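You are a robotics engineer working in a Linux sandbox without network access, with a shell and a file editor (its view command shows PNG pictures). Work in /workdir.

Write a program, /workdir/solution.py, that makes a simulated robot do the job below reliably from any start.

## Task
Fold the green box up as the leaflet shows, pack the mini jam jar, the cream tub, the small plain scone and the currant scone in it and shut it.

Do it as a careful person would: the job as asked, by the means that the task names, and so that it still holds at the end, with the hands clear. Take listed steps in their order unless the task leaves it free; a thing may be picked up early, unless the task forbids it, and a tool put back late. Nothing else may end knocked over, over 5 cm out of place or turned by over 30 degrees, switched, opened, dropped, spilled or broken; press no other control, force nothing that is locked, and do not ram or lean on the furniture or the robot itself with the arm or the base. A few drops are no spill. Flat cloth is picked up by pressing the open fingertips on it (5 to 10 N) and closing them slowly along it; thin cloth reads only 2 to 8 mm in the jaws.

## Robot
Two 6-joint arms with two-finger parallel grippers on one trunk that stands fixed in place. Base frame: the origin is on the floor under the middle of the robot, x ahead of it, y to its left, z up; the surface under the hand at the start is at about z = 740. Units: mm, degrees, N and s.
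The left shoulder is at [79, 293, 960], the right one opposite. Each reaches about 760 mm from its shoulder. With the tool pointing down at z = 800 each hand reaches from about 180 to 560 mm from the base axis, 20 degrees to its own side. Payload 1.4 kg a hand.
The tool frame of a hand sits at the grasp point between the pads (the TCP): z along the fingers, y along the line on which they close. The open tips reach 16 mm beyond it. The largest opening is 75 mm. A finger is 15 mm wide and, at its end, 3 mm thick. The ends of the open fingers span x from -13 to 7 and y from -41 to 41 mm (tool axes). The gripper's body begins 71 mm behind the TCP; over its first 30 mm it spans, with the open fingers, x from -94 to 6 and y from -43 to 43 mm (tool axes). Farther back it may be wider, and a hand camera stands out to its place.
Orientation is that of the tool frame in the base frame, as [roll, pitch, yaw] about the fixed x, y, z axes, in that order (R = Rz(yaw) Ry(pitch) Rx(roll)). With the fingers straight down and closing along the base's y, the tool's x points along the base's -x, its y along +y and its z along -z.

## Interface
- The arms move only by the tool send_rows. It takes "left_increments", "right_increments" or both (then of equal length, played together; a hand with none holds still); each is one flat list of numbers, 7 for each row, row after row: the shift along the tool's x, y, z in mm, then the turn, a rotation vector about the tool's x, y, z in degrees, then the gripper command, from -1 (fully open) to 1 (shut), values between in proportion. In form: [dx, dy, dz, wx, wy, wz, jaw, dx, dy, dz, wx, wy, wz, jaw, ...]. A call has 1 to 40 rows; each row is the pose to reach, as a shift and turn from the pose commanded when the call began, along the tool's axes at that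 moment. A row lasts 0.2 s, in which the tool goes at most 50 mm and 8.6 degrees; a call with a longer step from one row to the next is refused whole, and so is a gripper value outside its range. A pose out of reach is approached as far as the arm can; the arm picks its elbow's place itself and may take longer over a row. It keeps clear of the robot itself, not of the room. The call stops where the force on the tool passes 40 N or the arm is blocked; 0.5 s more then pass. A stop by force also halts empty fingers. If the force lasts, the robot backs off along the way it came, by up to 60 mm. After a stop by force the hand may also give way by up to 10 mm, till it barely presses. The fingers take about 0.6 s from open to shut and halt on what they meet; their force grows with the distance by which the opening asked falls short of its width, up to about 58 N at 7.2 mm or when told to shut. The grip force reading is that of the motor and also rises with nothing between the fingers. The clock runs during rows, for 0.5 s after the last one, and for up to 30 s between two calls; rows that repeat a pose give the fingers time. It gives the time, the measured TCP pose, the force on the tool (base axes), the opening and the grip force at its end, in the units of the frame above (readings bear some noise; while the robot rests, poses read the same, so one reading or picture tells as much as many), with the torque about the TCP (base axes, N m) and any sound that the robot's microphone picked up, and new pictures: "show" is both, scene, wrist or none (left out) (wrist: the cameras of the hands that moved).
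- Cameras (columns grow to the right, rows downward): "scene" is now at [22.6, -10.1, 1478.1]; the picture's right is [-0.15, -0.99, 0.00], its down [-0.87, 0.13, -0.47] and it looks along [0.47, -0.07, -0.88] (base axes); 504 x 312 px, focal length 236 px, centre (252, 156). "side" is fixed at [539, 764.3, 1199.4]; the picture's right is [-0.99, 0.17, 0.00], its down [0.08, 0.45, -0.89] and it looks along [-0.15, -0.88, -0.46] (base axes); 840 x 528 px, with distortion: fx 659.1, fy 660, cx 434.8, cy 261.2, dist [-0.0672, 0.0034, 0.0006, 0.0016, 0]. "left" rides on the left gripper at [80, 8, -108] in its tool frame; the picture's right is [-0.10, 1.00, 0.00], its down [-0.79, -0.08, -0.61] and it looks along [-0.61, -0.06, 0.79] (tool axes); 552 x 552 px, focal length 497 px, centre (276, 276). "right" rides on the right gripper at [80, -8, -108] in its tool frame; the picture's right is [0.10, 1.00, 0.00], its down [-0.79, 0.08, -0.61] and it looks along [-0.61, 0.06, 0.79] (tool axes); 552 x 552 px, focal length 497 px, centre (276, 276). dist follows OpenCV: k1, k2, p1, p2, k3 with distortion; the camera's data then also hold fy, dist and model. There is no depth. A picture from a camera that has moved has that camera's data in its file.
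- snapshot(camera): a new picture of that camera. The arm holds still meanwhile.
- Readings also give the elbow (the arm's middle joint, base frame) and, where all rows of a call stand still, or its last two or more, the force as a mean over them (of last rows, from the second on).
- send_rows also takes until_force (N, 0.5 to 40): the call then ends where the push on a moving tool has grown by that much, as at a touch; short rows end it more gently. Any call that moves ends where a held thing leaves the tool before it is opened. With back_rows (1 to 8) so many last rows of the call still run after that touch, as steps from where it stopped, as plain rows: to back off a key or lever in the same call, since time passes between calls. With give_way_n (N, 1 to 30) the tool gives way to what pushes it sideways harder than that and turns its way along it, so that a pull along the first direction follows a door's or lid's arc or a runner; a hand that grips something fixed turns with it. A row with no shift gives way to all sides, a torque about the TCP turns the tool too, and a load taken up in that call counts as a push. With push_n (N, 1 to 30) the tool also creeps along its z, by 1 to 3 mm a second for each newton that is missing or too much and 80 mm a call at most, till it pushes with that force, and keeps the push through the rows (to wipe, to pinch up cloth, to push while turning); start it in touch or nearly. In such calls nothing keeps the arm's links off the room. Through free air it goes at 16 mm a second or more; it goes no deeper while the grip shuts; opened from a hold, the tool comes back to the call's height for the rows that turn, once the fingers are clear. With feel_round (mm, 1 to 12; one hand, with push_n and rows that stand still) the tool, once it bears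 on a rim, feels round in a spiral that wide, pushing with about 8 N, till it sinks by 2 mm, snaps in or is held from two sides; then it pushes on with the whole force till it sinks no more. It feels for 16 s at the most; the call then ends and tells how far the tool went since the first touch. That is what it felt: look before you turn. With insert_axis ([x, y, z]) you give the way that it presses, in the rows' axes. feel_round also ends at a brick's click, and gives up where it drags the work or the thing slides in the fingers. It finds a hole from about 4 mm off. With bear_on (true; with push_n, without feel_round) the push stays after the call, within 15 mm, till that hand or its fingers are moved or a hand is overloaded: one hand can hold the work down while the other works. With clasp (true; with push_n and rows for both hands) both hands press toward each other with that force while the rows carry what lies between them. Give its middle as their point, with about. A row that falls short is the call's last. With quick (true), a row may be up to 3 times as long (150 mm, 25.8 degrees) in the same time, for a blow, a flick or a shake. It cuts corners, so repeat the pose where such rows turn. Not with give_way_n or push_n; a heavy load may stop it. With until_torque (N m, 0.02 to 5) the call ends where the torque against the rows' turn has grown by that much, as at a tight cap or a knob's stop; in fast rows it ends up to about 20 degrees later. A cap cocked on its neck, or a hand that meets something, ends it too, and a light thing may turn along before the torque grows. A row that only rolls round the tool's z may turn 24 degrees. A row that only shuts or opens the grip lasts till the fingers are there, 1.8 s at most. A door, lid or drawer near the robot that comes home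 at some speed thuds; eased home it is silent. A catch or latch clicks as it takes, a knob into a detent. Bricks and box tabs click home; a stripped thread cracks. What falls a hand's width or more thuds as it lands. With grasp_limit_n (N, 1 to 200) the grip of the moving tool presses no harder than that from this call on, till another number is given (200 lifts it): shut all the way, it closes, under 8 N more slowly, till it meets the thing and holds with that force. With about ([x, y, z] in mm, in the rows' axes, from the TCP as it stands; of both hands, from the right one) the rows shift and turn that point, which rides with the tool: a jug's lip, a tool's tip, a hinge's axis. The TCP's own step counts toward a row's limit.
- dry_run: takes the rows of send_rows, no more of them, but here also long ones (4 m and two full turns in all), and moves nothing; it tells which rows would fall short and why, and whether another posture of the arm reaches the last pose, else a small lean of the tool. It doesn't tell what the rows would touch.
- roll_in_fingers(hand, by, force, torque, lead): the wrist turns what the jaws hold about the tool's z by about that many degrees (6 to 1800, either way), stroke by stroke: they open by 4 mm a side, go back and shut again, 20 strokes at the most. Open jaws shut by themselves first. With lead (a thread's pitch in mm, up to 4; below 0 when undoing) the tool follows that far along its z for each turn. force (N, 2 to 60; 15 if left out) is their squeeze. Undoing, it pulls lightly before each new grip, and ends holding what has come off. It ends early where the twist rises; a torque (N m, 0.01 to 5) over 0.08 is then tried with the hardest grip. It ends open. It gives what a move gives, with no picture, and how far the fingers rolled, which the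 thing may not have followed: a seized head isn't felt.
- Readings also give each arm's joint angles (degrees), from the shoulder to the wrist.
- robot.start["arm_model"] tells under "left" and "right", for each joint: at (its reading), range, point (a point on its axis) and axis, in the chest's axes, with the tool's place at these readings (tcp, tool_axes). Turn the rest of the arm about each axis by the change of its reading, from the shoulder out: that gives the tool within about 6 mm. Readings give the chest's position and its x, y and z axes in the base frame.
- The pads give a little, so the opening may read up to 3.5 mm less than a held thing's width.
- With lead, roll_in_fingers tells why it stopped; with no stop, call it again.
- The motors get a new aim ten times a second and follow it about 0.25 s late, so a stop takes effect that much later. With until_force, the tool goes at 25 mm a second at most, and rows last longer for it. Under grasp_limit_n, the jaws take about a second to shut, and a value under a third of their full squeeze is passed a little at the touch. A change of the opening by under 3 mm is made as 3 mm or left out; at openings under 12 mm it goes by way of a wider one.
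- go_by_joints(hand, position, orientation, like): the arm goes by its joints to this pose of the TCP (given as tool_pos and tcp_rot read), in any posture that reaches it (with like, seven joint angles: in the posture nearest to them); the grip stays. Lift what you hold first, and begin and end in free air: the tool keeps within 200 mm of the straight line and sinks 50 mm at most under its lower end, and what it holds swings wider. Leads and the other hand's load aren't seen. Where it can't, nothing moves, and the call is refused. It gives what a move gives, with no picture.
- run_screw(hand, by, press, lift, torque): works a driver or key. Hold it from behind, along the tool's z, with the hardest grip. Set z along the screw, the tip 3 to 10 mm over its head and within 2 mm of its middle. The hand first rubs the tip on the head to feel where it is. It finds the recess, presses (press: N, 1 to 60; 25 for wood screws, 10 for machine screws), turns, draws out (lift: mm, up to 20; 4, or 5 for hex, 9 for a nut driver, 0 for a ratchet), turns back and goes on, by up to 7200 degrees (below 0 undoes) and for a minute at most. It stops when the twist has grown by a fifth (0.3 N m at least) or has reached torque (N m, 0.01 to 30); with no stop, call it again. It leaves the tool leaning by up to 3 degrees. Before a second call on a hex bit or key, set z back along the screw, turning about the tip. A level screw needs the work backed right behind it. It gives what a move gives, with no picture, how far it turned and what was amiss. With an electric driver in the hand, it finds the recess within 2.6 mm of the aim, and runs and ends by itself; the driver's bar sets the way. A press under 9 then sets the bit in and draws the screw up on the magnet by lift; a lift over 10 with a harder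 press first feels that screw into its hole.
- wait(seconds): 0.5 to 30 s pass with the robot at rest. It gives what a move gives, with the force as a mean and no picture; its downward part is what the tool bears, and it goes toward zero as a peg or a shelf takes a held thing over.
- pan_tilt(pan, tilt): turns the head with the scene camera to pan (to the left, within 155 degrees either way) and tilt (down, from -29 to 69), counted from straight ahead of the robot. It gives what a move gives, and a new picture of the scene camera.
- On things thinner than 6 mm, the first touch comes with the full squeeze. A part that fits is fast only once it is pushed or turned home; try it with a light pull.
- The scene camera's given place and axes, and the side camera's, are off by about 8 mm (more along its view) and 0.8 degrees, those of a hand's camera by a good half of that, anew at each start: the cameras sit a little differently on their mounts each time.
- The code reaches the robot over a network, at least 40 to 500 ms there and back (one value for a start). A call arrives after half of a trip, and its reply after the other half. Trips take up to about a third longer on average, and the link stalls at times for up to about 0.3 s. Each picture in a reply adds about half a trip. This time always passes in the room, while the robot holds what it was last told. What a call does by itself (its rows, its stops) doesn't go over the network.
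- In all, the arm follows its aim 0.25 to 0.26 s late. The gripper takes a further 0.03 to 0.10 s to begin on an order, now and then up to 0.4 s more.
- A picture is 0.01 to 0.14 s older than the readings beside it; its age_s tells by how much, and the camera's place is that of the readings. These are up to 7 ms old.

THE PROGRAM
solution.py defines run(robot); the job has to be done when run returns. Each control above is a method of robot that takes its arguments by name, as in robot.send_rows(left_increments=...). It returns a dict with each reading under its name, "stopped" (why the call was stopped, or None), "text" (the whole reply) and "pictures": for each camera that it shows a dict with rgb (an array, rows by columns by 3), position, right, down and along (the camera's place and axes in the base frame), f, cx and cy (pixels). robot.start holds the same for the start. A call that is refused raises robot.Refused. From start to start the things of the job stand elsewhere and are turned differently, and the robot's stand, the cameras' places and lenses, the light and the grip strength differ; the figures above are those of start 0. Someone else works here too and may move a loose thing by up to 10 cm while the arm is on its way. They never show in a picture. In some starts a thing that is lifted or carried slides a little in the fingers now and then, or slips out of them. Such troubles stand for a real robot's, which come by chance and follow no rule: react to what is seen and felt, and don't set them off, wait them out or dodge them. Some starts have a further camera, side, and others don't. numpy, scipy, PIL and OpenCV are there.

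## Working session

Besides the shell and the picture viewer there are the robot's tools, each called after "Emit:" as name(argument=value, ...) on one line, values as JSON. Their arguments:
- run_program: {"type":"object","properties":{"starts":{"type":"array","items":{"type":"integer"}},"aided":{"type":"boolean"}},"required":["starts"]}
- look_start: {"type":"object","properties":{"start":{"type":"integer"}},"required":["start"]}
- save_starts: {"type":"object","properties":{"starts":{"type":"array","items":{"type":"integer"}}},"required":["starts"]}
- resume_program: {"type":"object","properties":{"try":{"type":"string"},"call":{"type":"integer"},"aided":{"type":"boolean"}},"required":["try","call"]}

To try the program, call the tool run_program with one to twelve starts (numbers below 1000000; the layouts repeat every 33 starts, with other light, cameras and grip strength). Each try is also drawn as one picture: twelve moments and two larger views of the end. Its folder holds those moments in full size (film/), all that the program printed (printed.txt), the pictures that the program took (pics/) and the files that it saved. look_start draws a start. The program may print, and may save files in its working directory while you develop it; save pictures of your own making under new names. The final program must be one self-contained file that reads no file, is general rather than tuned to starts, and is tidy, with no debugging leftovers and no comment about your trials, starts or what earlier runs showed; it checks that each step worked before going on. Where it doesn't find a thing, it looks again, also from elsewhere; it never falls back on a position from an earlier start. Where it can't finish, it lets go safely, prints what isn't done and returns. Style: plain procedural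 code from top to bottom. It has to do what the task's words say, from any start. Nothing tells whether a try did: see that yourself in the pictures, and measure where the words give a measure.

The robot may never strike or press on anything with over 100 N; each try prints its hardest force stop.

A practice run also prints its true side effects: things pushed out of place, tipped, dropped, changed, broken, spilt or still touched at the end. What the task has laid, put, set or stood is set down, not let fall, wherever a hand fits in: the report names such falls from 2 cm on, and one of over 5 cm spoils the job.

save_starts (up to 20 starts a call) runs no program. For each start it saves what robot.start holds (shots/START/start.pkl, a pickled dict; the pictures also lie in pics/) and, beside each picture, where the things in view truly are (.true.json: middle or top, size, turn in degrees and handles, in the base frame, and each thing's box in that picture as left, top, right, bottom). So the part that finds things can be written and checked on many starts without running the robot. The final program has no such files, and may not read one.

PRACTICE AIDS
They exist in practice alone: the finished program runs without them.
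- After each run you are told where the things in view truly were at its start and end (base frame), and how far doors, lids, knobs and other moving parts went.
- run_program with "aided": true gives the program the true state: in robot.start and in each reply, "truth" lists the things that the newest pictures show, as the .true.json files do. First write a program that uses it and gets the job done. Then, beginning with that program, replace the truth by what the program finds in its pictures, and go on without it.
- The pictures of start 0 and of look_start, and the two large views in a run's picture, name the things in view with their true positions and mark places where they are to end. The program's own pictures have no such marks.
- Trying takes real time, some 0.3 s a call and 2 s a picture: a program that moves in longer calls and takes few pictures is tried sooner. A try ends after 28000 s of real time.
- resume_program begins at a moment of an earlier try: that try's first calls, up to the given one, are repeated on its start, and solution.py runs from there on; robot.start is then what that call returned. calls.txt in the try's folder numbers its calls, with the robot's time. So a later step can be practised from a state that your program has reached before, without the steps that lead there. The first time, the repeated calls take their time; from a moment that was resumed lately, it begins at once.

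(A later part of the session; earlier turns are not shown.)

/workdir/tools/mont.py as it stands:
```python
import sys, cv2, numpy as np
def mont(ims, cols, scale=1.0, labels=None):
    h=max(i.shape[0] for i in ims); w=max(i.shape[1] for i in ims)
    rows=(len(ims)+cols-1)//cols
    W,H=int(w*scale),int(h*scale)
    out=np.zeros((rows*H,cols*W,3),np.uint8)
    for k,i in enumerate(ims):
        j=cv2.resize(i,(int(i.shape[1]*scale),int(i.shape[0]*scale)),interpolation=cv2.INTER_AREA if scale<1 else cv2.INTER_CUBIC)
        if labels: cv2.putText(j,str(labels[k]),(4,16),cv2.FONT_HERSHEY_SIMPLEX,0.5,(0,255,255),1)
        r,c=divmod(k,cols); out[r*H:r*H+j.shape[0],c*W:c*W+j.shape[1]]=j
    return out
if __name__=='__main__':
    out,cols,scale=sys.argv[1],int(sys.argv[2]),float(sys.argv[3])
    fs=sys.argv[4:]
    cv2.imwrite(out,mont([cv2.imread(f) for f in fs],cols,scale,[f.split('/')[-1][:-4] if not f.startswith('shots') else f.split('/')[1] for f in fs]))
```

```bash
cd /workdir && sed -n 15,75p runs/100_start425/log.txt | cut -c1-230; echo ...; sed -n 130,260p runs/100_start425/log.txt | cut -c1-230
```

```text
#31 CMP  [-188.3  479.8   42.5] d[ 3.7  8.8 -0.5]
#33 CMP  [-188.3  479.2   42.4] d[ 3.7  8.2 -0.6]
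#33 spotted {'jar': array([268., 352.]), 'tub': array([-60., 226.]), 'first scone': array([-432.,  286.]), 'second scone': array([-449.,  460.])} []
#34 spotted {'jar': array([269., 353.]), 'tub': array([-60., 226.]), 'first scone': array([-432.,  286.]), 'second scone': array([-449.,  461.])} []
#34 site {'sides': array([-85., 368.,   0.]), 'left ears': array([-170.,  388.,    0.]), 'first ear': array([-240.,  335.,    0.]), 'front wall': array([-240.,  395.,    0.])}
#34 SAVED cal
#35 CMP  [-188.2  478.8   42.4] d[ 3.8  7.8 -0.6]
#36 spotted {'jar': array([268., 352.]), 'tub': array([-60., 226.]), 'first scone': array([-432.,  285.]), 'second scone': array([-449.,  460.])} []
#36 grasp jar 1.5 right 6 22
#38 close jar [array([6.4, 0.1])] [array([274.8, 352.1])]
#40 close jar [array([ 0.5, -2.6])] [array([275.3, 349.5])]
#42 closed jar r tip [ 255.4 -407.2   10. ] err [ 0.2 -1.7 -2. ] F [-1.2 -0.5  1. ] gap 42.2 
#43 park jar [332. 352.] 5.0 22
#46 put jar r tip [ 297.2 -448.3   11.5] err [ 1.6 -3.8  0.5] F [-0.7 -1.3  5.7] gap 42.2 
#50 spotted {'jar': array([327., 350.]), 'tub': array([-60., 226.]), 'first scone': array([-432.,  285.]), 'second scone': array([-449.,  460.])} []
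#50 grasp second scone 5.7 left 65 42
#53 close second scone [array([ 3.2, -1.9])] [array([-445.9,  458.1])]
#55 close second scone [array([-4.4,  1.3])] [array([-450.4,  459.3])]
#57 closed second scone l tip [-206.4  162.5   11.5] err [ 0.  -0.5 -0.5] F [-0.2 -2.1  2.1] gap 42.2 
#58 park second scone [-532.  652.] 25.0 42
#61 put second scone l tip [-136.5  363.8   13.1] err [-0.7 -1.1  2.1] F [0.1 0.2 0.9] gap 42.0 
#65 spotted {'jar': array([327., 350.]), 'tub': array([-60., 226.]), 'first scone': array([-433.,  285.]), 'second scone': array([-533.,  651.])} []
#65 grasp first scone 5.2 left 76 47
#67 close first scone [array([ 4.9, -1.8])] [array([-427.8,  283. ])]
#69 close first scone [] []
#71 spotted {'first scone': array([-432.,  285.])} []
#71 grasp first scone 5.2 left 75 47
#73 close first scone [array([ 4.6, -2.6])] [array([-427.4,  282.8])]
#75 close first scone [] []
#77 spotted {'first scone': array([-432.,  285.])} []
#77 grasp first scone 5.2 left 75 47
#79 close first scone [array([ 4.9, -2.7])] [array([-427.3,  282.6])]
#81 close first scone [] []
#83 spotted {'first scone': array([-432.,  285.])} []
#83 grasp first scone 5.2 left 75 47
#85 close first scone [array([ 4.2, -2.7])] [array([-428. ,  282.7])]
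#87 close first scone [array([-13. ,   3.7])] [array([-441. ,  286.3])]
#89 closed first scone l tip [-313.8   19.4   10.2] err [ 0.7 -2.7 -1.8] F [-0.1 -0.9  1.7] gap 40.5 
#90 park first scone [-16. 340.] 45.0 47
#93 put first scone l tip [  37.  -219.3    9.6] err [-1.1 -2.1 -1.4] F [0.  0.1 1.7] gap 40.7 
#97 spotted {'jar': array([327., 350.]), 'tub': array([-60., 226.]), 'first scone': array([-20., 337.]), 'second scone': array([-535.,  651.])} []
#97 grasp first scone 2.1 right 49 22
#100 close first scone [array([ 1.9, -1.5])] [array([-18.2, 335.5])]
#102 close first scone [array([-0.6,  1.2])] [array([-18.8, 336.7])]
#104 closed first scone r tip [  25.9 -222.    10.3] err [-0.9 -3.3 -1.7] F [-1.1  0.   2.2] gap 42.5 
#105 park first scone [416. 424.] 24.0 22
#108 put first scone r tip [ 407.4 -449.3    9.9] err [-0.5 -2.1 -1.1] F [ 0.1 -1.6  1.6] gap 42.5 
#112 spotted {'jar': array([327., 350.]), 'tub': array([-60., 226.]), 'first scone': array([411., 425.]), 'second scone': array([-535.,  650.])} []
#112 grasp tub 7.1 right 135 47
#114 close tub [array([-2.3,  0.1])] [array([-62.1, 226. ])]
#116 close tub [array([1.2, 1.5])] [array([-61. , 227.5])]
#118 closed tub r tip [ -83.3 -273.4   11.5] err [ 1.1 -1.1 -0.5] F [-0.3 -0.4  1.4] gap 51.5 
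#119 park tub [428. 316.] 70.0 47
#123 put tub r tip [ 348.6 -536.5    9.2] err [-1.2 -2.  -1.8] F [-1.1 -0.9  3.4] gap 51.5 
#127 spotted {'jar': array([327., 350.]), 'tub': array([418., 313.]), 'first scone': array([411., 425.]), 'second scone': array([-533.,  650.])} []
#127 pair [array([-314.,  626.,    3.,    0.,  -24.,  -25.]), array([-129.,  443.,    3.,    0.,   29.,   -3.])]
#131 dragged [-188.2  478.8   42.4] -> [-253.5  430.9   28.3]
#133 CMP  [-226.2  450.4   35.9] d[ 3.8  7.4 -0.1]
#134 spotted {'jar': array([327., 350.]), 'tub': array([418., 313.]), 'first scone': array([411., 424.]), 'second scone': array([-534.,  650.])} []
#134 pair [array([-339.,  611.,    3.,    0.,  -23.,  -25.]), array([-178.,  407.,    3.,    0.,   29.,   -3.])]
#138 dragged [-226.2  450.4   35.9] -> [-266.8  412.    23.9]
...
#235 spotted {'jar': array([329., 350.]), 'tub': array([421., 312.]), 'first scone': array([414., 425.]), 'second scone': array([-532.,  650.])} []
#235 pair [array([-247.,  528.,    3.,    0.,  -25.,    0.]), array([-77., 338.,   3.,  90.,   0., -25.])]
#239 dragged [-241.6  343.6    1.2] -> [-240.  395.    0.]
#241 CMP  [-237.1  395.7    0.1] d[ 3.9  7.7 -0.9] rBaEa=90?
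#241 SAVED fold_first_ear
#241 strokes [59, 27]
#244 ear l tip [100.5 101.3  37.5] err [ 0.9 -0.2  3. ] F [-1.2 -4.8  0.6] gap 2.0 
#250 aligned [-2.2  0.   0.2] [('back', 20, 21)]
#250 CMP  [-239.3  396.9    0.2] d[ 3.7  7.  -0.8] Fl=18 Ba=18? rBaEa=89?
#250 SAVED start_back_wall
#255 floor l tip [-29.9  17.8   4.2] err [-1.9 -2.2  1.2] F [-0.9  3.3 24.8] gap 0.0 
#256 aligned [-6.  -5.2  0. ] []
#256 CMP  [-239.1  396.5    0.2] d[ 3.9  6.5 -0.8] Fr=23/22 Ba=17 rBaEa=88/90
#256  r tip [  34.3 -110.3    9.6] err [ 0.5 -3.1 -5.2] F [-0.5 -2.1 -4.2] gap 72.4 
#257 sweep 41 lag 15.3 force 2.5 [  33.3 -108.8   14.4]
#258 sweep 40 lag 5.0 force 4.4 [  34.1 -103.6   22.3]
#259 sweep 49 lag -7.0 force 5.5 [ 33.6 -89.   37.7]
#260 sweep 68 lag -1.4 force 5.6 [ 33.7 -78.9  43.1]
#261 sweep 83 lag -6.0 force 6.1 [ 34.2 -63.5  48.3]
#262 sweep 103 lag -5.8 force 6.3 [ 35.3 -47.   47.7]
#263 sweep 123 lag -4.8 force 6.2 [ 35.4 -32.6  40.9]
#264 sweep 142 lag 2.6 force 6.1 [ 35.7 -26.   35.3]
#265 sweep 152 lag 8.3 force 7.2 [ 35.6 -25.1  32.8]
#266 sweep 155 lag 7.6 force 9.2 [ 35.9 -23.3  30.2]
#267 sweep 158 lag 8.6 force 11 [ 35.7 -22.9  28.1]
#268 sweep 161 lag 8.3 force 11 [ 36.4 -21.1  26.4]
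#269 sweep 164 lag 9.6 force 11 [ 37.1 -19.7  25.8]
#270 sweep 165 lag 9.9 force 11 [ 36.9 -19.5  25.1]
#277 aligned [0.8 1.5 0. ] [('floor', 17, 21), ('front', 86, 99), ('left front ear', -36, -30)]
#277 CMP  [-238.9  397.5    0.5] d[ 3.1  7.2 -0.5] Fl=18 Fr=103? Ba=17? lFrEa=-27/-15 rFrEa=-28/-15 rBaEa=88?
#277 stays 83.17136352320928
#277 SAVED fold_front_wall
#277 BEND right 5 [-162.1  372.1  142.2   88.9   23.5    6.1]
#277 BEND right 9 [-162.1  372.1  131.5   88.9   19.4    8.9]
#278 BEND right 10 [-167.8  369.1  110.8   88.9   18.     9.8]
#279 BEND right 9 [-180.6  362.1   71.8   88.9   18.     9.8]
#280 front r tip [ 57.4 -34.7  73.2] err [-0.6  1.2  1.4] F [ 2.8 -1.9  0.1] gap 2.2 
#280 BEND right 6 [-180.6  355.3   65.3   89.3   18.     6.9]
#284 aligned [-5.2  7.5  1.5] []
#284 CMP  [-181.5  391.8    0.2] d[ 2.5  7.8 -0.8] Fr=88 Ba=17 lFrEa=-16 rFrEa=-27/-15 rBaEa=88/90
#290 aligned [ 4.5 -1.5  0. ] [('left front ear', 94, 93)]
#290 CMP  [-180.5  391.1    0.3] d[ 3.5  7.1 -0.7] Fr=88 Ba=17 lFrEa=93/92 rFrEa=-27/-15 rBaEa=88/90
#297 aligned [3.8 0.  0. ] [('left back ear', 90, 90)]
#297 CMP  [-180.3  391.2    0.3] d[ 3.7  7.2 -0.7] Fr=88 Ba=12 lFrEa=94/92 lBaEa=93? rFrEa=-26/-15 rBaEa=88/90
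#300 ear l tip [-98.8  94.3  43.5] err [0.8 0.7 1.3] F [-0.7 -5.  -0.1] gap 2.0 
#306 aligned [4.5 4.5 1.2] [('back', 32, 22)]
#306 CMP  [-180.2  391.3    0.3] d[ 3.8  7.3 -0.7] Fr=87 Ba=26 lFrEa=93/92 lBaEa=92? rFrEa=-25/-15 rBaEa=88/90
#309 ear l tip [-98.8  82.8  50.9] err [ 0.8 -0.1  2.2] F [ 0.3 -4.9  0.3] gap 2.2 
#315 aligned [3.  4.5 1.2] [('back', 41, 25)]
#315 CMP  [-179.9  391.8    0.2] d[ 3.1  7.8 -0.8] Fr=87 Ba=32 lFrEa=94/92 lBaEa=91? rFrEa=-25/-15 rBaEa=88/90
#318 ear l tip [-98.6  77.6  52.5] err [1.  0.1 1.6] F [ 1.4 -4.9  0.1] gap 2.0 
#324 aligned [3.  4.5 1. ] [('back', 44, 31)]
#324 CMP  [-179.9  391.9    0.2] d[ 3.1  6.9 -0.8] Fr=87 Ba=37 lFrEa=93/92 lBaEa=91? rFrEa=-24/-15 rBaEa=88/90
#327 ear l tip [-98.7  74.1  53.5] err [0.9 0.4 1.6] F [ 0.2 -4.9 -0.2] gap 2.2 
#333 aligned [3.8 1.5 0.5] [('back', 47, 34)]
#333 CMP  [-179.8  391.4    0.2] d[ 3.2  7.4 -0.8] Fr=87 Ba=40 lFrEa=93/92 lBaEa=91? rFrEa=-24/-15 rBaEa=88/90
#337 aligned [-2.2 -0.8  3. ] []
#337 CMP  [-94.9 365.3   2.7] d[ 3.1  6.3 -0.3] Fr=88 Ba=40 lFrEa=93/92 lBaEa=91? rFrEa=-23/-15 rBaEa=88/90
#346 aligned [3.  5.2 0. ] [('left outer', 40, 45)]
#346 CMP  [-86.9 365.1   1.6] d[ 3.1  7.1 -0.4] Fr=88 Ba=40? lOu=42/41 lFrEa=93/92 lBaEa=91? rFrEa=-23/-15 rBaEa=88/90
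#350 aligned [  5.2 -20.2  -0.5] [('floor', 0, 33)]
#350 CMP  [-79.3 335.4   1.5] d[ 4.7 -4.3 -0.5] Fl=35/30 Fr=88? Ba=40? lOu=42/40 lFrEa=94/92 lBaEa=91/89 rFrEa=-22/-15 rBaEa=88/90
#350 SAVED fold_left
#353 front l tip [-58.6 -17.6 104.1] err [-0.6  0.  -0.4] F [-1.3  1.   0.8] gap 2.6 
#356 aligned [-4.5  0.8 -0.8] []
#356 CMP  [-86.7 365.8   0.5] d[ 2.3  6.8 -0.5] Fr=88 Ba=40/27 lOu=42/39 lFrEa=94/92 lBaEa=91/89 rFrEa=-16 rBaEa=88?
#357 TIGHT right platform 38 arms 2 [-27.5 314.5  43.8  15.6  12.1  -7.9   0. ]
#357 TIGHT right platform 38 arms 2 [-27.5 314.5  43.8  15.6  12.1  -7.9   0. ]
#362 aligned [-6.8  3.  -1.2] [('right front ear', 94, 93)]
#362 CMP  [-86.6 365.5   0.6] d[ 2.4  6.5 -0.4] Fr=88 Ba=40/28 lOu=42/39 lFrEa=94/92 lBaEa=91/89 rFrEa=94/92 rBaEa=88?
#371 aligned [-3.   3.  -0.5] [('right outer', 40, 45)]
#371 CMP  [-94.3 362.7   0.6] d[ 2.7  6.7 -0.4] Fr=88 Ba=39? lOu=42/39 lFrEa=94/92 lBaEa=91/89 rOu=42/40 rFrEa=93/92 rBaEa=88?
#371 SAVED fold_right
#374 ear r tip [98.1 72.9 54.1] err [-1.5  1.4  1.7] F [ 2.7 -5.8 -0.4] gap 2.0 
#380 aligned [-1.5  9.   0.8] []
#380 CMP  [-93.5 364.2   1.1] d[3.5 7.2 0.1] Fr=88 Ba=81 lOu=42? lFrEa=94? lBaEa=91? rOu=42/40 rFrEa=93/92 rBaEa=88
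#380 SAVED up
#392 pinched l tip [-97.8  11.2  18.3] err [1.7 1.2 1.3] F [1.7 1.5 0.5] gap 9.2 
#393 12 l tip [-99.   10.8  14.4] err [0.5 0.8 0.4] F [ 1.1  1.  12.4] gap 9.5 
#394 STOP lock_sides/seat_side None ["left hand out of reach, approached as far as the arm can: row 1 (row 1: the arm would meet the robot's body; short by 6.0 mm and 1.0 degrees)"]
#394 17 l tip [-99.1  10.5  13.9] err [ 0.3  0.5 -0.1] F [ 1.  -2.  13.8] gap 9.5 
#395 STOP lock_sides/seat_side None ["left hand out of reach, approached as far as the arm can: row 1 (row 1: the arm would meet the robot's body; short by 7.0 mm and 1.0 degrees)"]
#395 21 l tip [-99.2  10.7  14. ] err [0.3 0.7 0. ] F [ 0.3  0.2 14. ] gap 9.5 
#396 STOP lock_sides/seat_side None ["left hand out of reach, approached as far as the arm can: row 1 (row 1: the arm would meet the robot's body; short by 9.0 mm and 2.0 degrees)"]
#396 24 l tip [-99.2  10.7  13.9] err [ 0.3  0.7 -0.1] F [ 0.6 -0.1 13.7] gap 9.5 
#400 pinched l tip [-99.4  19.8  26. ] err [-0.1  9.8  9. ] F [ 0.7 -0.6  0.5] gap 9.0 
#401 12 l tip [-100.4   18.5   20.3] err [-1.1  8.5  6.3] F [0.6 0.7 6.3] gap 9.0 
#402 17 l tip [-101.2   16.2   15.6] err [-1.8  6.2  1.6] F [-0.1  2.5  7.1] gap 9.2 
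#403 STOP lock_sides/seat_side None ["left hand out of reach, approached as far as the arm can: row 2 (row 2: the arm would meet the robot's body; short by 7.0 mm and 1.0 degrees)"]
#403 21 l tip [-101.6   15.4   14.8] err [-2.2  5.3  0.8] F [0.6 1.7 9.6] gap 9.2 
#404 STOP lock_sides/seat_side None ["left hand out of reach, approached as far as the arm can: row 1 (row 1: the arm would meet the robot's body; short by 11.0 mm and 2.0 degrees)"]
#404 24 l tip [-101.6   15.4   14.8] err [-2.2  5.3  0.8] F [0.9 2.7 8.8] gap 9.2 
#408 pinched l tip [-100.6   23.8   32.3] err [-1.3 13.8 15.3] F [0.7 0.4 1.4] gap 9.0 
#409 12 l tip [-101.3   22.    27.2] err [-2.  11.9 13.2] F [-1.9 -2.3 10.3] gap 9.0 
#410 17 l tip [-101.    21.8   24. ] err [-1.7 11.7 10. ] F [-2.1 -0.6 10. ] gap 9.0 
#411 21 l tip [-102.2   21.4   22.1] err [-2.9 11.4  8.1] F [-0.7  1.1 10.9] gap 9.0 
#412 24 l tip [-102.5   17.6   15.6] err [-3.1  7.6  1.6] F [-0.4  2.6  7.6] gap 9.2 
#414 FAILED <run_path>.Failed: the left side wall does not lock ['run:2189', 'fold_box:1907', 'lock_sides:1892', 'seat_side:1857']
#414 SAVED failed
```

View /workdir/runs/100_start425/film.png

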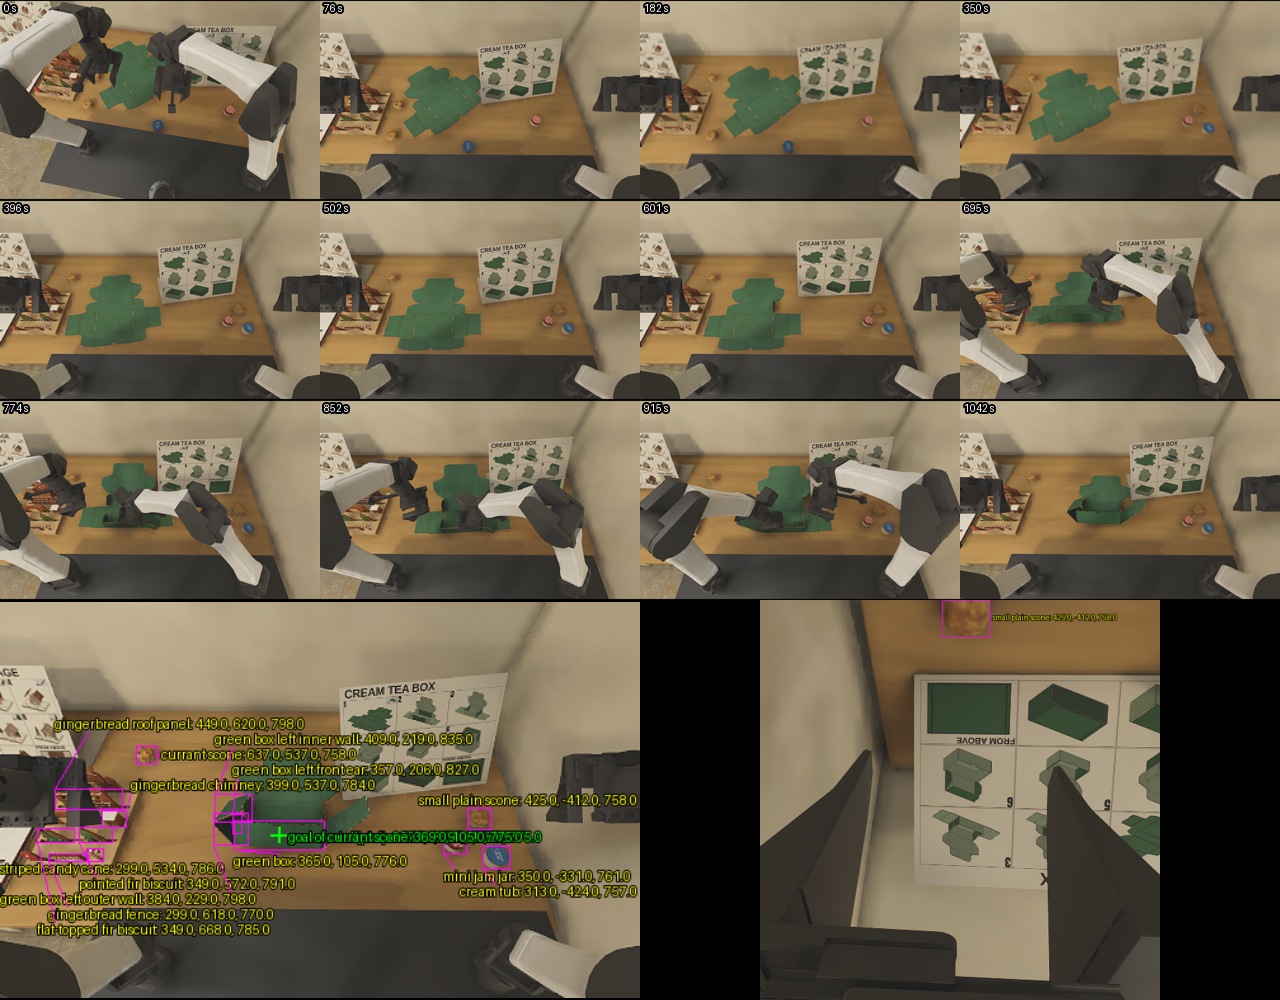

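```bash
cd /workdir && cat src/b_model.py | sed -n 1,140p; cat tools/mv.py; grep -E "^#?(26[3-9]|27[0-1]) " runs/100_start425/moves.txt | cut -c1-300 | head -20
```

```text
# ---------------------------------------------------------------- the blank

CARD = 3.0
WALL_Y, WALL_HIGH, LID_Y, TUCK_Y = 61.5, 65.8, 127.3, 247.5
EAR_X, SIDE_X, TOP_X, INNER_X, EDGE_X, WING_X = 99.6, 103.3, 169.3, 176.0, 237.9, 91.3


def mirrored(outline, x=-1, y=1):
    return [(x * a, y * b) for a, b in reversed(outline)]


def whole(half, x=-1, y=1):
    return half + mirrored(half, x, y)


def make_panels():
    """Name -> parent, a point and the axis of its crease, and its outline on the flat blank."""
    ear = [(EAR_X, 64.2), (151, 64.2), (155.4, 68), (155.4, 110), (128, 123.3), (EAR_X, 125)]
    wing = [(WING_X, 129.5), (105, 133), (117, 140.3), (132, 156), (147.4, 181), (147.4, 221),
            (WING_X, 240)]
    tuck = [(87, TUCK_Y), (87, 288), (84, 297.5), (77, 304.5), (67, 307.8)]
    front = [(0, -117), (7, -119), (10.5, -127), (EAR_X, -127), (EAR_X, -WALL_Y)]
    panels = {
        "floor": (None, (0, WALL_Y), -X, whole([(SIDE_X, -WALL_Y), (SIDE_X, WALL_Y)])),
        "front": ("floor", (0, -WALL_Y), -X, front + mirrored(front[1:])),
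        "back": ("floor", (0, WALL_Y), X, whole([(EAR_X, WALL_Y), (EAR_X, LID_Y)])),
        "lid": ("back", (0, LID_Y), X, whole([(WING_X, LID_Y), (WING_X, TUCK_Y)])),
        "tuck": ("lid", (0, TUCK_Y), X, whole(tuck)),
    }
    for hand, s in SIDE.items():
        for name, parent, x, outline in (
                ("outer", "floor", SIDE_X, whole([(SIDE_X, -62.5), (TOP_X, -62.5)], 1, -1)),
                ("top", hand + " outer", TOP_X, whole([(TOP_X, -59), (INNER_X, -58.7)], 1, -1)),
                ("inner", hand + " top", INNER_X, whole([(INNER_X, -58.7), (EDGE_X, -55.8)], 1, -1)),
                ("front ear", "front", EAR_X, mirrored(ear, 1, -1)),
                ("back ear", "back", EAR_X, ear),
                ("wing", "lid", WING_X, wing)):
            panels[f"{hand} {name}"] = (parent, (s * x, 0), -s * Y,
                                        outline if s > 0 else mirrored(outline))
    return panels


PANELS = make_panels()
NAMES = list(PANELS)
SLOTS = [[(x, y), (x, y + 25.5), (x + 5.5, y + 25.5), (x + 5.5, y)]
         for x in (-98.5, 93) for y in (-45, 19.5)]


def make_blank_map():
    """Picture of the flat blank, 2 pixels a mm, that holds each panel's number plus one."""
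    image = np.zeros((1300, 1300), np.uint8)
    shapes = [(k + 1, PANELS[name][3]) for k, name in enumerate(NAMES)] + [(0, s) for s in SLOTS]
    for value, outline in shapes:
        cv2.fillPoly(image, [np.int32((np.array(outline) + 325) * 16)], value, shift=3)
    return image


BLANK_MAP = make_blank_map()


def panel_at(points):
    """Number of the panel at each point of the flat blank, -1 where there is none."""
    cell = np.clip(np.round((points[..., :2] + 325) * 2), 0, 1299).astype(int)
    return BLANK_MAP[cell[..., 1], cell[..., 0]].astype(int) - 1


def make_edges():
    """Points along all panels' edges: panel, place, outward normal, and whether the edge is cut."""
    shapes = [(k, PANELS[name][3]) for k, name in enumerate(NAMES)] + [(0, s) for s in SLOTS]
    rows = []
    for k, outline in shapes:
        corners = np.array(outline, float)
        for a, b in zip(corners, np.roll(corners, -1, 0)):
            length = np.linalg.norm(b - a)
            count = int(length / 4.5)
            normal = np.array([b[1] - a[1], a[0] - b[0]]) / length
            rows += [(k, *(a + (b - a) * (i + 0.5) / count), 0, *normal, 0) for i in range(count)]
    rows = np.array(rows)
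    rows = rows[(abs(rows[:, 1]) < EDGE_X - 0.5) | (abs(abs(rows[:, 2]) - 32) > 12)]
    cut = panel_at(rows[:, 1:4] + rows[:, 4:7]) < 0
    return rows[:, 0].astype(int), rows[:, 1:4], rows[:, 4:7], cut


EDGE_PANEL, EDGE_POINT, EDGE_NORMAL, EDGE_CUT = make_edges()

# The estimate is one vector: each arm's errors, the head camera's, the box's place, its creases.
# The floor's "crease" is its tilt against the table: the blank can rock back on its lid.
ARM = {"left": 0, "right": 32}
HEAD = slice(64, 70)
BOX = slice(70, 73)
CREASE = {name: 73 + k for k, name in enumerate(NAMES)}
SIZE = 73 + len(NAMES)


def panel_frames(x):
    """Rotation and shift that take each panel's middle plane from the flat blank to the table."""
    frames = {None: (turn(Z * x[BOX][2]), np.array([*x[BOX][:2], CARD / 2]))}
    for name in NAMES:
        parent, point, axis, _ = PANELS[name]
        point = np.array([*point, 0.0])
        rotation, shift = frames[parent]
        fold = turn(axis * x[CREASE[name]])
        frames[name] = (rotation @ fold, shift + rotation @ (point - fold @ point))
    return np.array([frames[name][0] for name in NAMES]), np.array([frames[name][1] for name in NAMES])


def carries(name, child):
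    """Whether folding the crease of one panel moves the other."""
    return child is not None and (name == child or carries(name, PANELS[child][0]))


CARRIED = {name: np.array([carries(name, child) for child in NAMES]) for name in CREASE}


def crease(name):
    return S.x[CREASE[name]]


def expect(index, value=None, spread=0.0, afresh=False):
    """Tell the estimate that some of its entries may have changed."""
    index = np.atleast_1d(np.arange(SIZE)[index])
    if afresh:
        S.cov[index] = 0
        S.cov[:, index] = 0
    if value is not None:
        S.x[index] = value
    S.cov[index, index] += np.square(spread)


def expect_crease(name, angle, spread):
    expect(CREASE[name], angle, spread, afresh=True)


# ---------------------------------------------------------------- the arms

JOINTS = [0, 1, 3, 4, 5, 6]
STIFFNESS = np.array([80, 80, 80, 10, 10, 10]) * 1000.0
FRICTION_LAG = np.array([0.27, 0.7, 0.57, 0.42, 0.47, 0.42])
SERVO_BIAS = np.array([0, 0, -0.2, 0.05, 0, 0])
BACKLASH = np.array([0.17, 0.05, 0.03, 0.07, 0.04, 0.06])
# mv.py DIR pkl hand from to : where the tip got to for the moves in moves.txt
import sys, pickle; sys.path.insert(0,'/workdir/dev')
from core import *
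d=sys.argv[1]; offline(); S.__dict__.update(pickle.load(open(f'/workdir/runs/{d}/{sys.argv[2]}.pkl','rb')))
rows=np.loadtxt(f'/workdir/runs/{d}/moves.txt')
for k,r in enumerate(rows):
    if not int(sys.argv[3])<=k<=int(sys.argv[4]): continue
    h='left' if r[0]<0 else 'right'; g=r[1:13]; q=r[25:31]
    pl,ax=chain(h,q-BACKLASH*r[31:37],arm_errors(h))[:2]; t=pl+ax@tip_offset(g)
    print(k,h[0],to_box(g[:3]).round(),g[3:8].round(),g[8:11].round(1),'err',(t-g[:3]).round(1),'F',TABLE_AXES@r[37:40],q.round())
```

```bash
cd /workdir && sed -n 140,243p src/b_model.py; python3 tools/mv.py 100_start425 fold_front_wall 0 1000 | grep -n " 88\. " | head -30 | cut -c1-220; ls runs/100_start425/pics | tail -130 | grep png | tr '\n' ' '
```

```text
BACKLASH = np.array([0.17, 0.05, 0.03, 0.07, 0.04, 0.06])
# Spread of an arm's errors: joint zeros, the six links, the stand's tilt, the camera's mount.
ARM_SPREAD = np.r_[0.8, 0.8, 0.8, 2.2, 1.8, 3, [6] * 3, [2] * 15, 0.4, 0.4, 3.5, 2, 5, [0.3] * 3]
STRAIGHTEST_ELBOW = 22
PLATFORM_Y, PLATFORM_HIGH = 160, 125
FINGERS_DOWN = np.array([[0.0, -1, 0], [-1, 0, 0], [0, 0, -1]])


def read_pose(hand):
    place = TABLE_AXES @ (np.array(S.reply[hand + "_tool_pos"]) - TABLE_ORIGIN)
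    axes = Rotation.from_euler("xyz", S.reply[hand + "_tcp_rot"], degrees=True).as_matrix()
    return place, TABLE_AXES @ axes


def make_arm(hand):
    model = S.reply["arm_model"][hand]
    chest = np.array(S.reply["chest position"]) - TABLE_ORIGIN
    axes = np.array(model["axis"])[JOINTS] @ TABLE_AXES.T
    points = (np.r_[np.array(model["point"])[JOINTS], [model["tcp"]]] + chest) @ TABLE_AXES.T
    limits = np.array(model["range"])[JOINTS]
    limits[2, 0] = STRAIGHTEST_ELBOW
    return SimpleNamespace(
        zero=np.array(model["at"])[JOINTS], limits=limits,
        axes=axes / np.linalg.norm(axes, axis=1)[:, None], links=np.diff(points, axis=0, prepend=0),
        tool=Rotation.from_matrix(TABLE_AXES @ np.array(model["tool_axes"]).T).as_matrix(),
        way=np.zeros(6), mount=None, sightings=[], mounted=False, unsure=False)


def chain(hand, joints, errors=np.zeros(32)):
    """The tool's place and axes at these joint angles, and each joint's point, axis and frame."""
    arm = S.arm[hand]
    frame, place = turn([*errors[24:26], 0]), arm.links[0] + errors[6:9]
    points, axes, frames = [], [], []
    for i in range(6):
        points.append(place)
        axes.append(frame @ arm.axes[i])
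        frame = frame @ turn(arm.axes[i] * (joints[i] + errors[i] - arm.zero[i]))
        frames.append(frame)
        place = place + frame @ (arm.links[i + 1] + (errors[9 + 3 * i:12 + 3 * i] if i < 5 else 0))
    return place, frame @ arm.tool, np.array(points), np.array(axes), frames


def arm_errors(hand, x=None):
    return (S.x if x is None else x)[ARM[hand]:ARM[hand] + 32]


def joint_margin(hand, joints):
    limits = S.arm[hand].limits
    return min((joints - limits[:, 0]).min(), (limits[:, 1] - joints).min())


def solve_joints(hand, place, axes, joints, errors=np.zeros(32)):
    """Joint angles for a tool pose, and how far the nearest one is from its limit."""
    for _ in range(40):
        got_place, got_axes, points, joint_axes, _ = chain(hand, joints, errors)
        miss = np.r_[place - got_place, 3.5 * turn_vector(axes @ got_axes.T)]
        if abs(miss).max() < 0.1:
            return joints, joint_margin(hand, joints)
        slope = np.r_[np.radians(np.cross(joint_axes, got_place - points)).T, 3.5 * joint_axes.T]
        step = np.linalg.solve(slope.T @ slope + 0.005 * np.eye(6), slope.T @ miss)
        joints = joints + step * min(1, 20 / abs(step).max())
    return joints, -99.0


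def read_joints(hand):
    rough = np.array(S.reply[hand + "_joint angles"])[JOINTS]
    return solve_joints(hand, *read_pose(hand), rough)[0]


def link_angles(hand):
    return read_joints(hand) - BACKLASH * S.arm[hand].way


def true_pose(hand):
    return chain(hand, link_angles(hand), arm_errors(hand))[:2]


def body_spheres(hand, joints, gap):
    """The gripper, its camera, the wrist and the forearm as rows of centre and radius."""
    place, axes, points, _, _ = chain(hand, joints, arm_errors(hand))
    rods = [((-43, 0, -95), (-43, 0, -175), 31), ((-10, 0, -112), (70, 0, -112), 10),
            ((87, 0, -112), (87, 0, -112), 24)]
    for s in (-1, 1):
        y = s * gap / 2
        rods += [((2, y + s * 2, 11), (0, y + s * 5, -12), 6),
                 ((-4, y + s * 9, -26), (-4, y + s * 12, -50), 12),
                 ((-12, y + s * 4, -2), (-42, y + s * 8, -33), 7),
                 ((-28, y + s * 11, -45), (-84, y + s * 11, -58), 12),
                 ((-10, s * 22, -72), (-80, s * 22, -72), 20)]
    rods = [(place + axes @ a, place + axes @ b, r) for a, b, r in rods]
    wrist = place + axes @ (-43, 0, -168)
    housing = wrist + (points[4] - wrist) * 72 / np.linalg.norm(points[4] - wrist)
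    rods += [(wrist, housing, 32), (housing, points[3], 34), (points[3], points[2], 36),
             (points[2], points[1], 36)]
    return np.array([(*c, r) for a, b, r in rods
                     for c in np.linspace(a, b, int(np.linalg.norm(b - a) / r) + 2)])


def platform_room(spheres):
    """How far a hand and its forearm are from the platform that the robot stands on."""
    beyond = np.maximum(spheres[:-7, 1:3] - (PLATFORM_Y, PLATFORM_HIGH), 0)
    return (np.linalg.norm(beyond, axis=1) - spheres[:-7, 3]).min()


2:1 l [-104.   69.  110.] [-70.   0.   0.  75.   0.] [0. 0. 0.] err [0.5 0.8 7.3] F [0.7 0.2 1.7] [ -2.  37.  81.  65.  88. -73.]
8:7 r [201.  27. 110.] [ 70.  15. -14.  75.   0.] [0. 0. 0.] err [-4.  -3.8  2.2] F [ 0.3 -1.8  1.6] [ 45.  44.  70.  47.  88. -24.]
14:13 r [513. -49.  58.] [  6.   2. -22.  75.   0.] [0. 0. 0.] err [-3.1 -5.9  3.1] F [-0.7  0.2  0.8] [  5.   7. 139.  13.  88.  -1.]
15:14 r [513. -49.  12.] [  6.   2. -22.  75.   0.] [0. 0. 0.] err [-3.6 -7.1  2.1] F [-0.2  0.1  2.2] [  5.  16. 143.   0.  88.  -1.]
16:15 r [513. -49.  12.] [  6.   2. -22.   0.   0.] [0. 0. 0.] err [-3.1 -6.6  1.3] F [-1.2 -0.5  1. ] [  4.  16. 143.   0.  88.  -1.]
17:16 r [513. -49.  58.] [  6.   2. -22.   0.   0.] [0. 0. 0.] err [-3.3 -5.5  3.6] F [-0.7  0.4 -3.3] [  4.   6. 139.  14.  88.  -1.]
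24:23 l [-200.   60.  150.] [65.  0.  0. 75.  0.] [0. 0. 0.] err [ 0.6 -1.8  0.8] F [ 3.  -7.8 -2.9] [-25.  45.  60.  79.  88.  40.]
30:29 l [-293.  261.   24.] [ 21.  15. -39.   0.   0.] [0. 0. 0.] err [ 1.9 -1.9 -0.2] F [ 0.4 -0.9  0.7] [-23.  70.  50.  22.  88.  -1.]
31:30 l [-293.  261.   11.] [ 21.  15. -39.   0.   0.] [0. 0. 0.] err [ 0.8 -1.3  2.7] F [0.1 0.2 0.9] [-23.  71.  50.  20.  88.  -1.]
32:31 l [-293.  261.   11.] [ 21.  15. -39.  59.   0.] [0. 0. 0.] err [ 1.3 -1.5  0.9] F [ 0.6 -2.3  1.3] [-23.  71.  50.  20.  88.  -1.]
35:34 l [-184. -114.  150.] [76.  0.  0. 75.  0.] [0. 0. 0.] err [-1.1 -0.4 -1.2] F [-0.8 -0.8  0.7] [-37.   8. 115.  61.  88.  38.]
38:37 l [-184. -113.  150.] [75.  0.  0. 75.  0.] [0. 0. 0.] err [-1.9  0.1 -1.5] F [-1.1  0.5  2. ] [-37.   8. 115.  61.  88.  38.]
41:40 l [-184. -113.  150.] [75.  0.  0. 75.  0.] [0. 0. 0.] err [-1.6 -0.1 -0.3] F [-0.9 -0.3  3.2] [-37.   8. 115.  61.  88.  38.]
44:43 l [-184. -113.  150.] [75.  0.  0. 75.  0.] [0. 0. 0.] err [-1.8  0.3 -1.6] F [-0.6  0.2  1.6] [-37.   8. 115.  61.  88.  38.]
56:55 r [220. -64.  58.] [ 49.  17. -14.  75.   0.] [0. 0. 0.] err [-0.7 -4.   1.6] F [0.3 0.9 0.8] [ 50.  30. 105.  23.  88.   0.]
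59:58 r [220. -64.  58.] [ 49.  17. -14.   0.   0.] [0. 0. 0.] err [-1.4 -3.8  0.5] F [ 0.4 -0.5 -2.1] [ 50.  31. 105.  24.  88.   0.]
61:60 r [655.  21.  24.] [-18.  -7. -21.   0.   0.] [0. 0. 0.] err [-7.5 -6.7  1.3] F [-1.   0.7  0.6] [-18.  28. 119.  12.  88.   0.]
62:61 r [655.  21.  11.] [-18.  -7. -21.   0.   0.] [0. 0. 0.] err [-7.  -6.6  1.5] F [ 0.1 -1.6  1.6] [-18.  30. 119.   9.  88.   0.]
63:62 r [655.  21.  11.] [-18.  -7. -21.  59.   0.] [0. 0. 0.] err [-7.3 -6.9  0.9] F [-1.  -1.7  1.7] [-18.  30. 119.   9.  88.   0.]
64:63 r [655.  21.  60.] [-18.  -7. -21.  59.   0.] [0. 0. 0.] err [-6.  -3.9  2.9] F [ 0.2  0.7 -1.9] [-18.  23. 116.  20.  88.   0.]
66:65 r [ 185. -166.  150.] [135.   0.   0.  75.   0.] [0. 0. 0.] err [-1.8  0.7  4.3] F [1.  0.  1.2] [ 70.  32.  79.  69.  88. -65.]
98:97 r [140. 128.  12.] [  0.  20. -25.   0.   0.] [0. 0. 0.] err [-2.1 -3.8  3. ] F [ 0.9 -1.9  1. ] [39. 69. 49. 31. 88. 39.]
137:136 l [ -5. -83. 150.] [ 0.  0.  0. 75.  0.] [0. 0. 0.] err [-0.3 -2.5  0.9] F [-1.7 -2.4 -0.8] [  9.  11. 111.  63.  88.   8.]
144:143 r [147. -73. 110.] [70.  8. -5. 75.  0.] [0. 0. 0.] err [-0.  -3.4 -2.7] F [-0.6 -1.7  0.2] [ 57.  50.  59.  62.  88. -13.]
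187:186 l [102.  99.  34.] [ 0.  0.  0. 36.  0.] [0. 0. 0.] err [-0.2  0.   2.5] F [-2.  -6.   0.8] [17. 67. 44. 72. 88. 17.]
188:187 l [102.  99.  34.] [0. 0. 0. 0. 0.] [0. 0. 0.] err [ 0.7 -0.2  2.9] F [-1.2 -4.8  0.6] [17. 67. 45. 72. 88. 17.]
193:192 r [  33. -144.   50.] [ 88.  22. -38.  72.  -1.] [0. 0. 0.] err [-1.4 -0.5  1.2] F [-1.3  0.5  0.8] [ 78.  49.  79.  18. 119. -20.]
194:193 r [  33. -110.    8.] [ 88.  22. -38.  72.  -1.] [0. 0. 0.] err [-1.4  0.4  2.4] F [ 0.8 -1.1  0.5] [ 74.  56.  77.  12. 116. -23.]
198:197 r [  33. -108.   15.] [ 88.  22. -38.  71.  -1.] [-0.   0.8  1.4] err [ 0.6 -3.1 -5.4] F [-0.5 -2.1 -4.2] [ 73.  56.  77.  13. 115. -24.]
199:198 r [  33. -102.   28.] [ 88.  23. -36.  65.  -1.] [-0.   1.5  2.1] err [ -0.6  -7.8 -13.4] F [-3.2 -1.  -6.6] [ 73.  55.  77.  13. 113. -24.]
187_scene.png 188_scene.png 194_scene.png 195_scene.png 201_scene.png 202_scene.png 204_left.png 206_left.png 208_left.png 210_left.png 213_left.png 215_scene.png 218_right.png 221_right.png 223_right.png 225_right.png 229_right.png 231_scene.png 232_scene.png 237_scene.png 238_right.png 244_scene.png 245_right.png 251_scene.png 252_right.png 258_scene.png 259_right.png 265_scene.png 266_right.png 269_scene.png 270_scene.png 276_scene.png 284_scene.png 285_left.png 291_scene.png 310_scene.png 312_right.png 318_scene.png 319_left.png 324_scene.png 325_left.png 331_scene.png 332_left.png 340_scene.png 341_left.png 349_scene.png 350_left.png 358_scene.png 359_left.png 367_scene.png 368_left.png 371_scene.png 372_left.png 380_scene.png 381_left.png 384_scene.png 385_right.png 390_scene.png 391_right.png 396_scene.png 397_right.png 405_scene.png 406_right.png 414_scene.png 415_left.png 
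```

```bash
cd /workdir && python3 tools/mv.py 100_start425 fold_front_wall 193 216 | cut -c1-220; echo; grep -E "sweep" runs/100_start999/log.txt | cut -c1-100; python3 tools/mv.py 100_start999 fold_front_wall 0 1000 | grep " r .*\[ *88\. " | head -20 | cut -c1-220; rm -f view/a.png; python3 tools/mont.py view/a.png 2 1.6 runs/100_start425/pics/{270,276}_scene.png runs/100_start425/pics/284_scene.png runs/100_start425/pics/291_scene.png; sed -n 255,280p runs/100_start425/calls.txt | cut -c1-100
```

```text
193 r [  33. -110.    8.] [ 88.  22. -38.  72.  -1.] [0. 0. 0.] err [-1.4  0.4  2.4] F [ 0.8 -1.1  0.5] [ 74.  56.  77.  12. 116. -23.]
194 l [-28.  20.  23.] [ -4. -20.   8.   0.   0.] [0. 0. 0.] err [-0.  -0.   0.5] F [-0.6  1.   1.9] [ -5.  51.  83.  59.  69. -10.]
195 l [-28.  20.   3.] [ -4. -20.   8.   0.   0.] [0. 0. 0.] err [-0.4  0.3  9.6] F [-0.6 -2.2  4.4] [ -5.  53.  83.  57.  69. -10.]
196 l [-28.  20.   3.] [ -4. -20.   8.   0.   0.] [  0.   -3.5 -22. ] err [-1.8 -2.2  1.2] F [-0.9  3.3 24.8] [ -5.  54.  83.  56.  69. -11.]
197 r [  33. -108.   15.] [ 88.  22. -38.  71.  -1.] [-0.   0.8  1.4] err [ 0.6 -3.1 -5.4] F [-0.5 -2.1 -4.2] [ 73.  56.  77.  13. 115. -24.]
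198 r [  33. -102.   28.] [ 88.  23. -36.  65.  -1.] [-0.   1.5  2.1] err [ -0.6  -7.8 -13.4] F [-3.2 -1.  -6.6] [ 73.  55.  77.  13. 113. -24.]
199 r [  33. -103.   27.] [ 88.  23. -36.  65.  -1.] [-0.   2.5  3.7] err [ 0.1 -2.1 -4.8] F [-1.  -2.  -6.8] [ 73.  54.  77.  14. 114. -24.]
200 r [ 33. -97.  34.] [ 88.  24. -35.  61.  -1.] [-0.   3.9  3.9] err [-0.4  6.4  3.4] F [-2.3 -3.5 -5.2] [ 71.  53.  77.  14. 114. -25.]
201 r [ 33. -82.  44.] [ 88.  25. -33.  52.  -1.] [-0.   5.1  2.3] err [-0.2  2.1 -1.3] F [ 0.3 -5.2 -3.9] [ 70.  52.  76.  15. 110. -26.]
202 r [ 33. -71.  48.] [ 88.  26. -32.  45.  -1.] [-0.   6.1  1. ] err [0.2 6.  0.3] F [ 5.1 -6.9 -0.8] [ 68.  53.  75.  15. 107. -26.]
203 r [ 34. -54.  48.] [ 88.  26. -30.  40.  -1.] [-0.   6.2 -1.1] err [ 1.3  5.9 -0.1] F [ 3.1 -7.2  0.5] [ 66.  54.  72.  16. 105. -27.]
204 r [ 34. -39.  42.] [ 88.  26. -30.  36.  -1.] [-0.   5.4 -3.2] err [ 1.4  5.  -1.1] F [ 3.9 -6.8  3.1] [ 64.  56.  69.  17. 103. -28.]
205 r [ 34. -27.  32.] [ 88.  26. -29.  33.  -1.] [-0.   4.  -4.6] err [ 1.8 -0.2  3.1] F [ 7.8 -8.7  6.3] [ 63.  58.  67.  18. 102. -29.]
206 r [ 34. -22.  26.] [ 88.  26. -29.  32.  -1.] [-0.   3.7 -6.2] err [ 1.7 -4.   7.2] F [ 4.2 -7.7  8.1] [ 63.  59.  66.  19. 101. -29.]
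207 r [ 34. -21.  23.] [ 88.  26. -29.  32.  -1.] [-0.   4.3 -8.2] err [ 1.9 -3.4  6.7] F [ 2.3 -7.7 12.8] [ 63.  59.  66.  19. 101. -30.]
208 r [ 34. -20.  21.] [ 88.  26. -29.  32.  -1.] [ -0.    4.5 -10. ] err [ 1.7 -4.4  7.4] F [ 1.3 -4.3 13.4] [ 63.  59.  66.  18. 101. -30.]
209 r [ 34. -19.  19.] [ 88.  26. -29.  32.  -1.] [ -0.    4.  -10.2] err [ 2.4 -3.3  7.6] F [ 3.1 -6.1 13.5] [ 63.  60.  66.  18. 101. -30.]
210 r [ 34. -18.  17.] [ 88.  26. -29.  32.  -1.] [ -0.    3.5 -10.4] err [ 3.1 -2.8  9.2] F [ 4.5 -6.3 14.5] [ 63.  60.  66.  18. 101. -30.]
211 r [ 34. -18.  16.] [ 88.  26. -29.  32.  -1.] [ -0.    3.3 -10.5] err [ 3.  -2.8  9.4] F [ 3.7 -5.9 13.9] [ 63.  60.  66.  18. 101. -30.]
212 r [  33. -102.   91.] [ 88.  25. -33.  49.  -1.] [0. 0. 0.] err [-0.2 -0.2 -3.6] F [-1.8  1.2 -1.7] [ 72.  47.  75.  22. 110. -23.]
213 l [-28.  20. 123.] [ -4. -20.   8.   0.   0.] [0. 0. 0.] err [-0.  -0.3 -1.2] F [ 0.7  0.1 -1.5] [ -5.  43.  74.  77.  69. -11.]
214 l [-205.  -35.  150.] [-75.  -6.  -0.  75.   0.] [0. 0. 0.] err [-0.5  0.4  0.2] F [-1.   2.9  0.5] [-22.  18. 101.  67.  83. -98.]
215 r [205. -37. 150.] [75.  6.  0. 75.  0.] [0. 0. 0.] err [-0.5  1.8  0.1] F [ 2.3 -2.  -0.6] [ 49.  48.  52.  75.  84. -26.]
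216 r [ 77. -26. 128.] [89. 18. 10. 40.  0.] [0. 0. 0.] err [-1.8  1.6  0.9] F [ 3.9 -2.  -0.5] [ 53.  65.  26.  68.  70. -32.]

#184 sweep 41 lag 11.8 force 2.5 [  37.6 -110.3   19.8]
#185 sweep 43 lag 3.4 force 4.3 [  37.7 -101.8   27.3]
#186 sweep 53 lag -4.6 force 5.2 [ 36.9 -86.9  39.3]
#187 sweep 70 lag -2.9 force 5.5 [ 36.9 -75.8  44.7]
#188 sweep 87 lag -2.2 force 5.9 [ 37.  -63.6  47.4]
#189 sweep 103 lag -2.8 force 6.4 [ 37.4 -50.4  46.7]
#190 sweep 119 lag -2.3 force 6.7 [ 37.5 -38.4  42.2]
#191 sweep 135 lag -0.3 force 6.8 [ 37.4 -29.8  35.5]
#192 sweep 148 lag 4.4 force 7.3 [ 37.6 -26.1  30.8]
#193 sweep 156 lag 5.2 force 10.8 [ 38.  -23.3  26.4]
#194 sweep 163 lag 5.2 force 11 [ 37.7 -21.   21.6]
#195 sweep 165 lag 3.2 force 11 [ 37.7 -19.9  18. ]
127 r [  33. -144.   50.] [ 88.  22. -38.  72.  -1.] [0. 0. 0.] err [ 0.6 -0.9 -2.8] F [0.3 0.5 2.9] [ 56.   3. 157. -20. 106. -39.]
128 r [  33. -110.    8.] [ 88.  22. -38.  72.  -1.] [0. 0. 0.] err [-1.4  0.8 -1. ] F [ 1.  -2.7  1.1] [ 49.  19. 154. -36. 102. -45.]
132 r [  33. -108.   15.] [ 88.  22. -38.  71.  -1.] [-0.   0.8  1.4] err [ 1.2 -2.7 -4. ] F [-0.8 -1.4 -5.1] [ 49.  17. 154. -32. 101. -45.]
133 r [  32. -101.   28.] [ 88.  23. -36.  65.  -1.] [0.  1.5 2.1] err [ 3.5 -9.3 -7.9] F [-0.8 -3.2 -5.7] [ 47.  15. 152. -26.  98. -45.]
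134 r [ 32. -99.  30.] [ 88.  23. -36.  64.  -1.] [0.  2.7 3.4] err [ 3.6 -2.4 -2.5] F [-0.3 -2.3 -5.6] [ 47.  13. 152. -27.  98. -46.]
135 r [ 32. -92.  38.] [ 88.  24. -35.  59.  -1.] [0.  4.1 3.3] err [2.8 4.7 1.6] F [ 0.8 -4.  -4.3] [ 45.  12. 150. -24.  97. -47.]
136 r [ 32. -79.  45.] [ 88.  25. -33.  51.  -1.] [0.  5.1 2.1] err [ 2.8  3.3 -0.5] F [ 0.5 -5.3 -5.5] [ 42.  12. 148. -21.  93. -48.]
137 r [ 32. -66.  48.] [ 88.  26. -31.  43.  -1.] [0.  5.9 0.6] err [ 3.   2.3 -1. ] F [ 1.9 -8.4 -3.3] [ 39.  13. 145. -19.  90. -49.]
138 r [ 32. -53.  48.] [ 88.  26. -31.  40.  -1.] [ 0.   6.3 -1.1] err [ 3.4  2.7 -1.1] F [ 1.7 -8.7 -0.1] [ 37.  15. 143. -17.  88. -51.]
139 r [ 32. -40.  44.] [ 88.  26. -30.  37.  -1.] [ 0.  6. -3.] err [ 3.5  1.9 -1.3] F [ 0.7 -7.   2. ] [ 36.  17. 140. -17.  87. -52.]
140 r [ 33. -30.  36.] [ 88.  26. -30.  34.  -1.] [ 0.   5.  -4.6] err [ 3.4 -0.1 -0.6] F [ 1.7 -6.9  5. ] [ 35.  20. 138. -16.  85. -52.]
141 r [ 33. -23.  28.] [ 88.  26. -29.  32.  -1.] [ 0.   4.1 -6.1] err [ 3.6 -3.6  2.9] F [  3.8 -10.   12.3] [ 34.  21. 137. -16.  84. -53.]
142 r [ 33. -19.  22.] [ 88.  26. -29.  32.  -1.] [ 0.   4.8 -9.7] err [ 4.  -3.9  3.9] F [  4.7 -13.3  20.5] [ 34.  23. 136. -16.  84. -53.]
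143 r [ 33. -17.  17.] [ 88.  26. -29.  32.  -1.] [  0.    3.7 -10.3] err [ 3.6 -3.8  4.1] F [ 3.3 -8.9 20.9] [ 33.  24. 136. -17.  84. -53.]
144 r [ 33. -17.  16.] [ 88.  26. -29.  32.  -1.] [  0.    3.3 -10.5] err [ 3.6 -3.2  2.4] F [ 2.1 -7.3 17.3] [ 33.  25. 136. -18.  84. -53.]
145 r [  32. -101.   91.] [ 88.  25. -33.  49.  -1.] [0. 0. 0.] err [-1.4  1.8  1.6] F [ 1.   1.3 -2.6] [ 45.  -2. 147.  -6.  94. -45.]
240 r [ 88. -23. 108.] [-15.  42. -36.  52.  -1.] [-1.8  0.  -0.8] err [-0.4 -0.8 -0.9] F [ 2.3  1.7 -1.4] [  1.  14. 148. -26.  51.  31.]
314 r [ 55.  49. 219.] [88. 60.  0.  0.  0.] [-0.  -0.1 -5. ] err [ 0.6 -0.9 -2.7] F [-0.5 -4.2  7.4] [  8.  27.  85.  56.  30. -75.]
324 r [120.  49. 257.] [88. 60.  0. 40.  0.] [0. 0. 0.] err [ 0.9  0.7 -1.3] F [-1.9 -3.4 -1.1] [ -2.  31.  69.  84.  29. -94.]
255 661.6 s send_rows
256 661.9 s snapshot
257 663.3 s send_rows
258 664.4 s send_rows
259 665.5 s send_rows
260 666.8 s send_rows
261 667.9 s send_rows
262 669.7 s send_rows
263 671.5 s send_rows
264 672.7 s send_rows
265 674.2 s send_rows
266 675.3 s send_rows
267 676.5 s send_rows
268 677.6 s send_rows
269 678.7 s send_rows
270 679.7 s send_rows
271 683.8 s send_rows
272 688.7 s send_rows
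273 692.4 s send_rows
274 695.1 s send_rows
275 695.5 s snapshot
276 697.7 s wait
277 698.2 s snapshot
278 702.5 s send_rows
279 704.6 s send_rows
280 707.2 s send_rows
```

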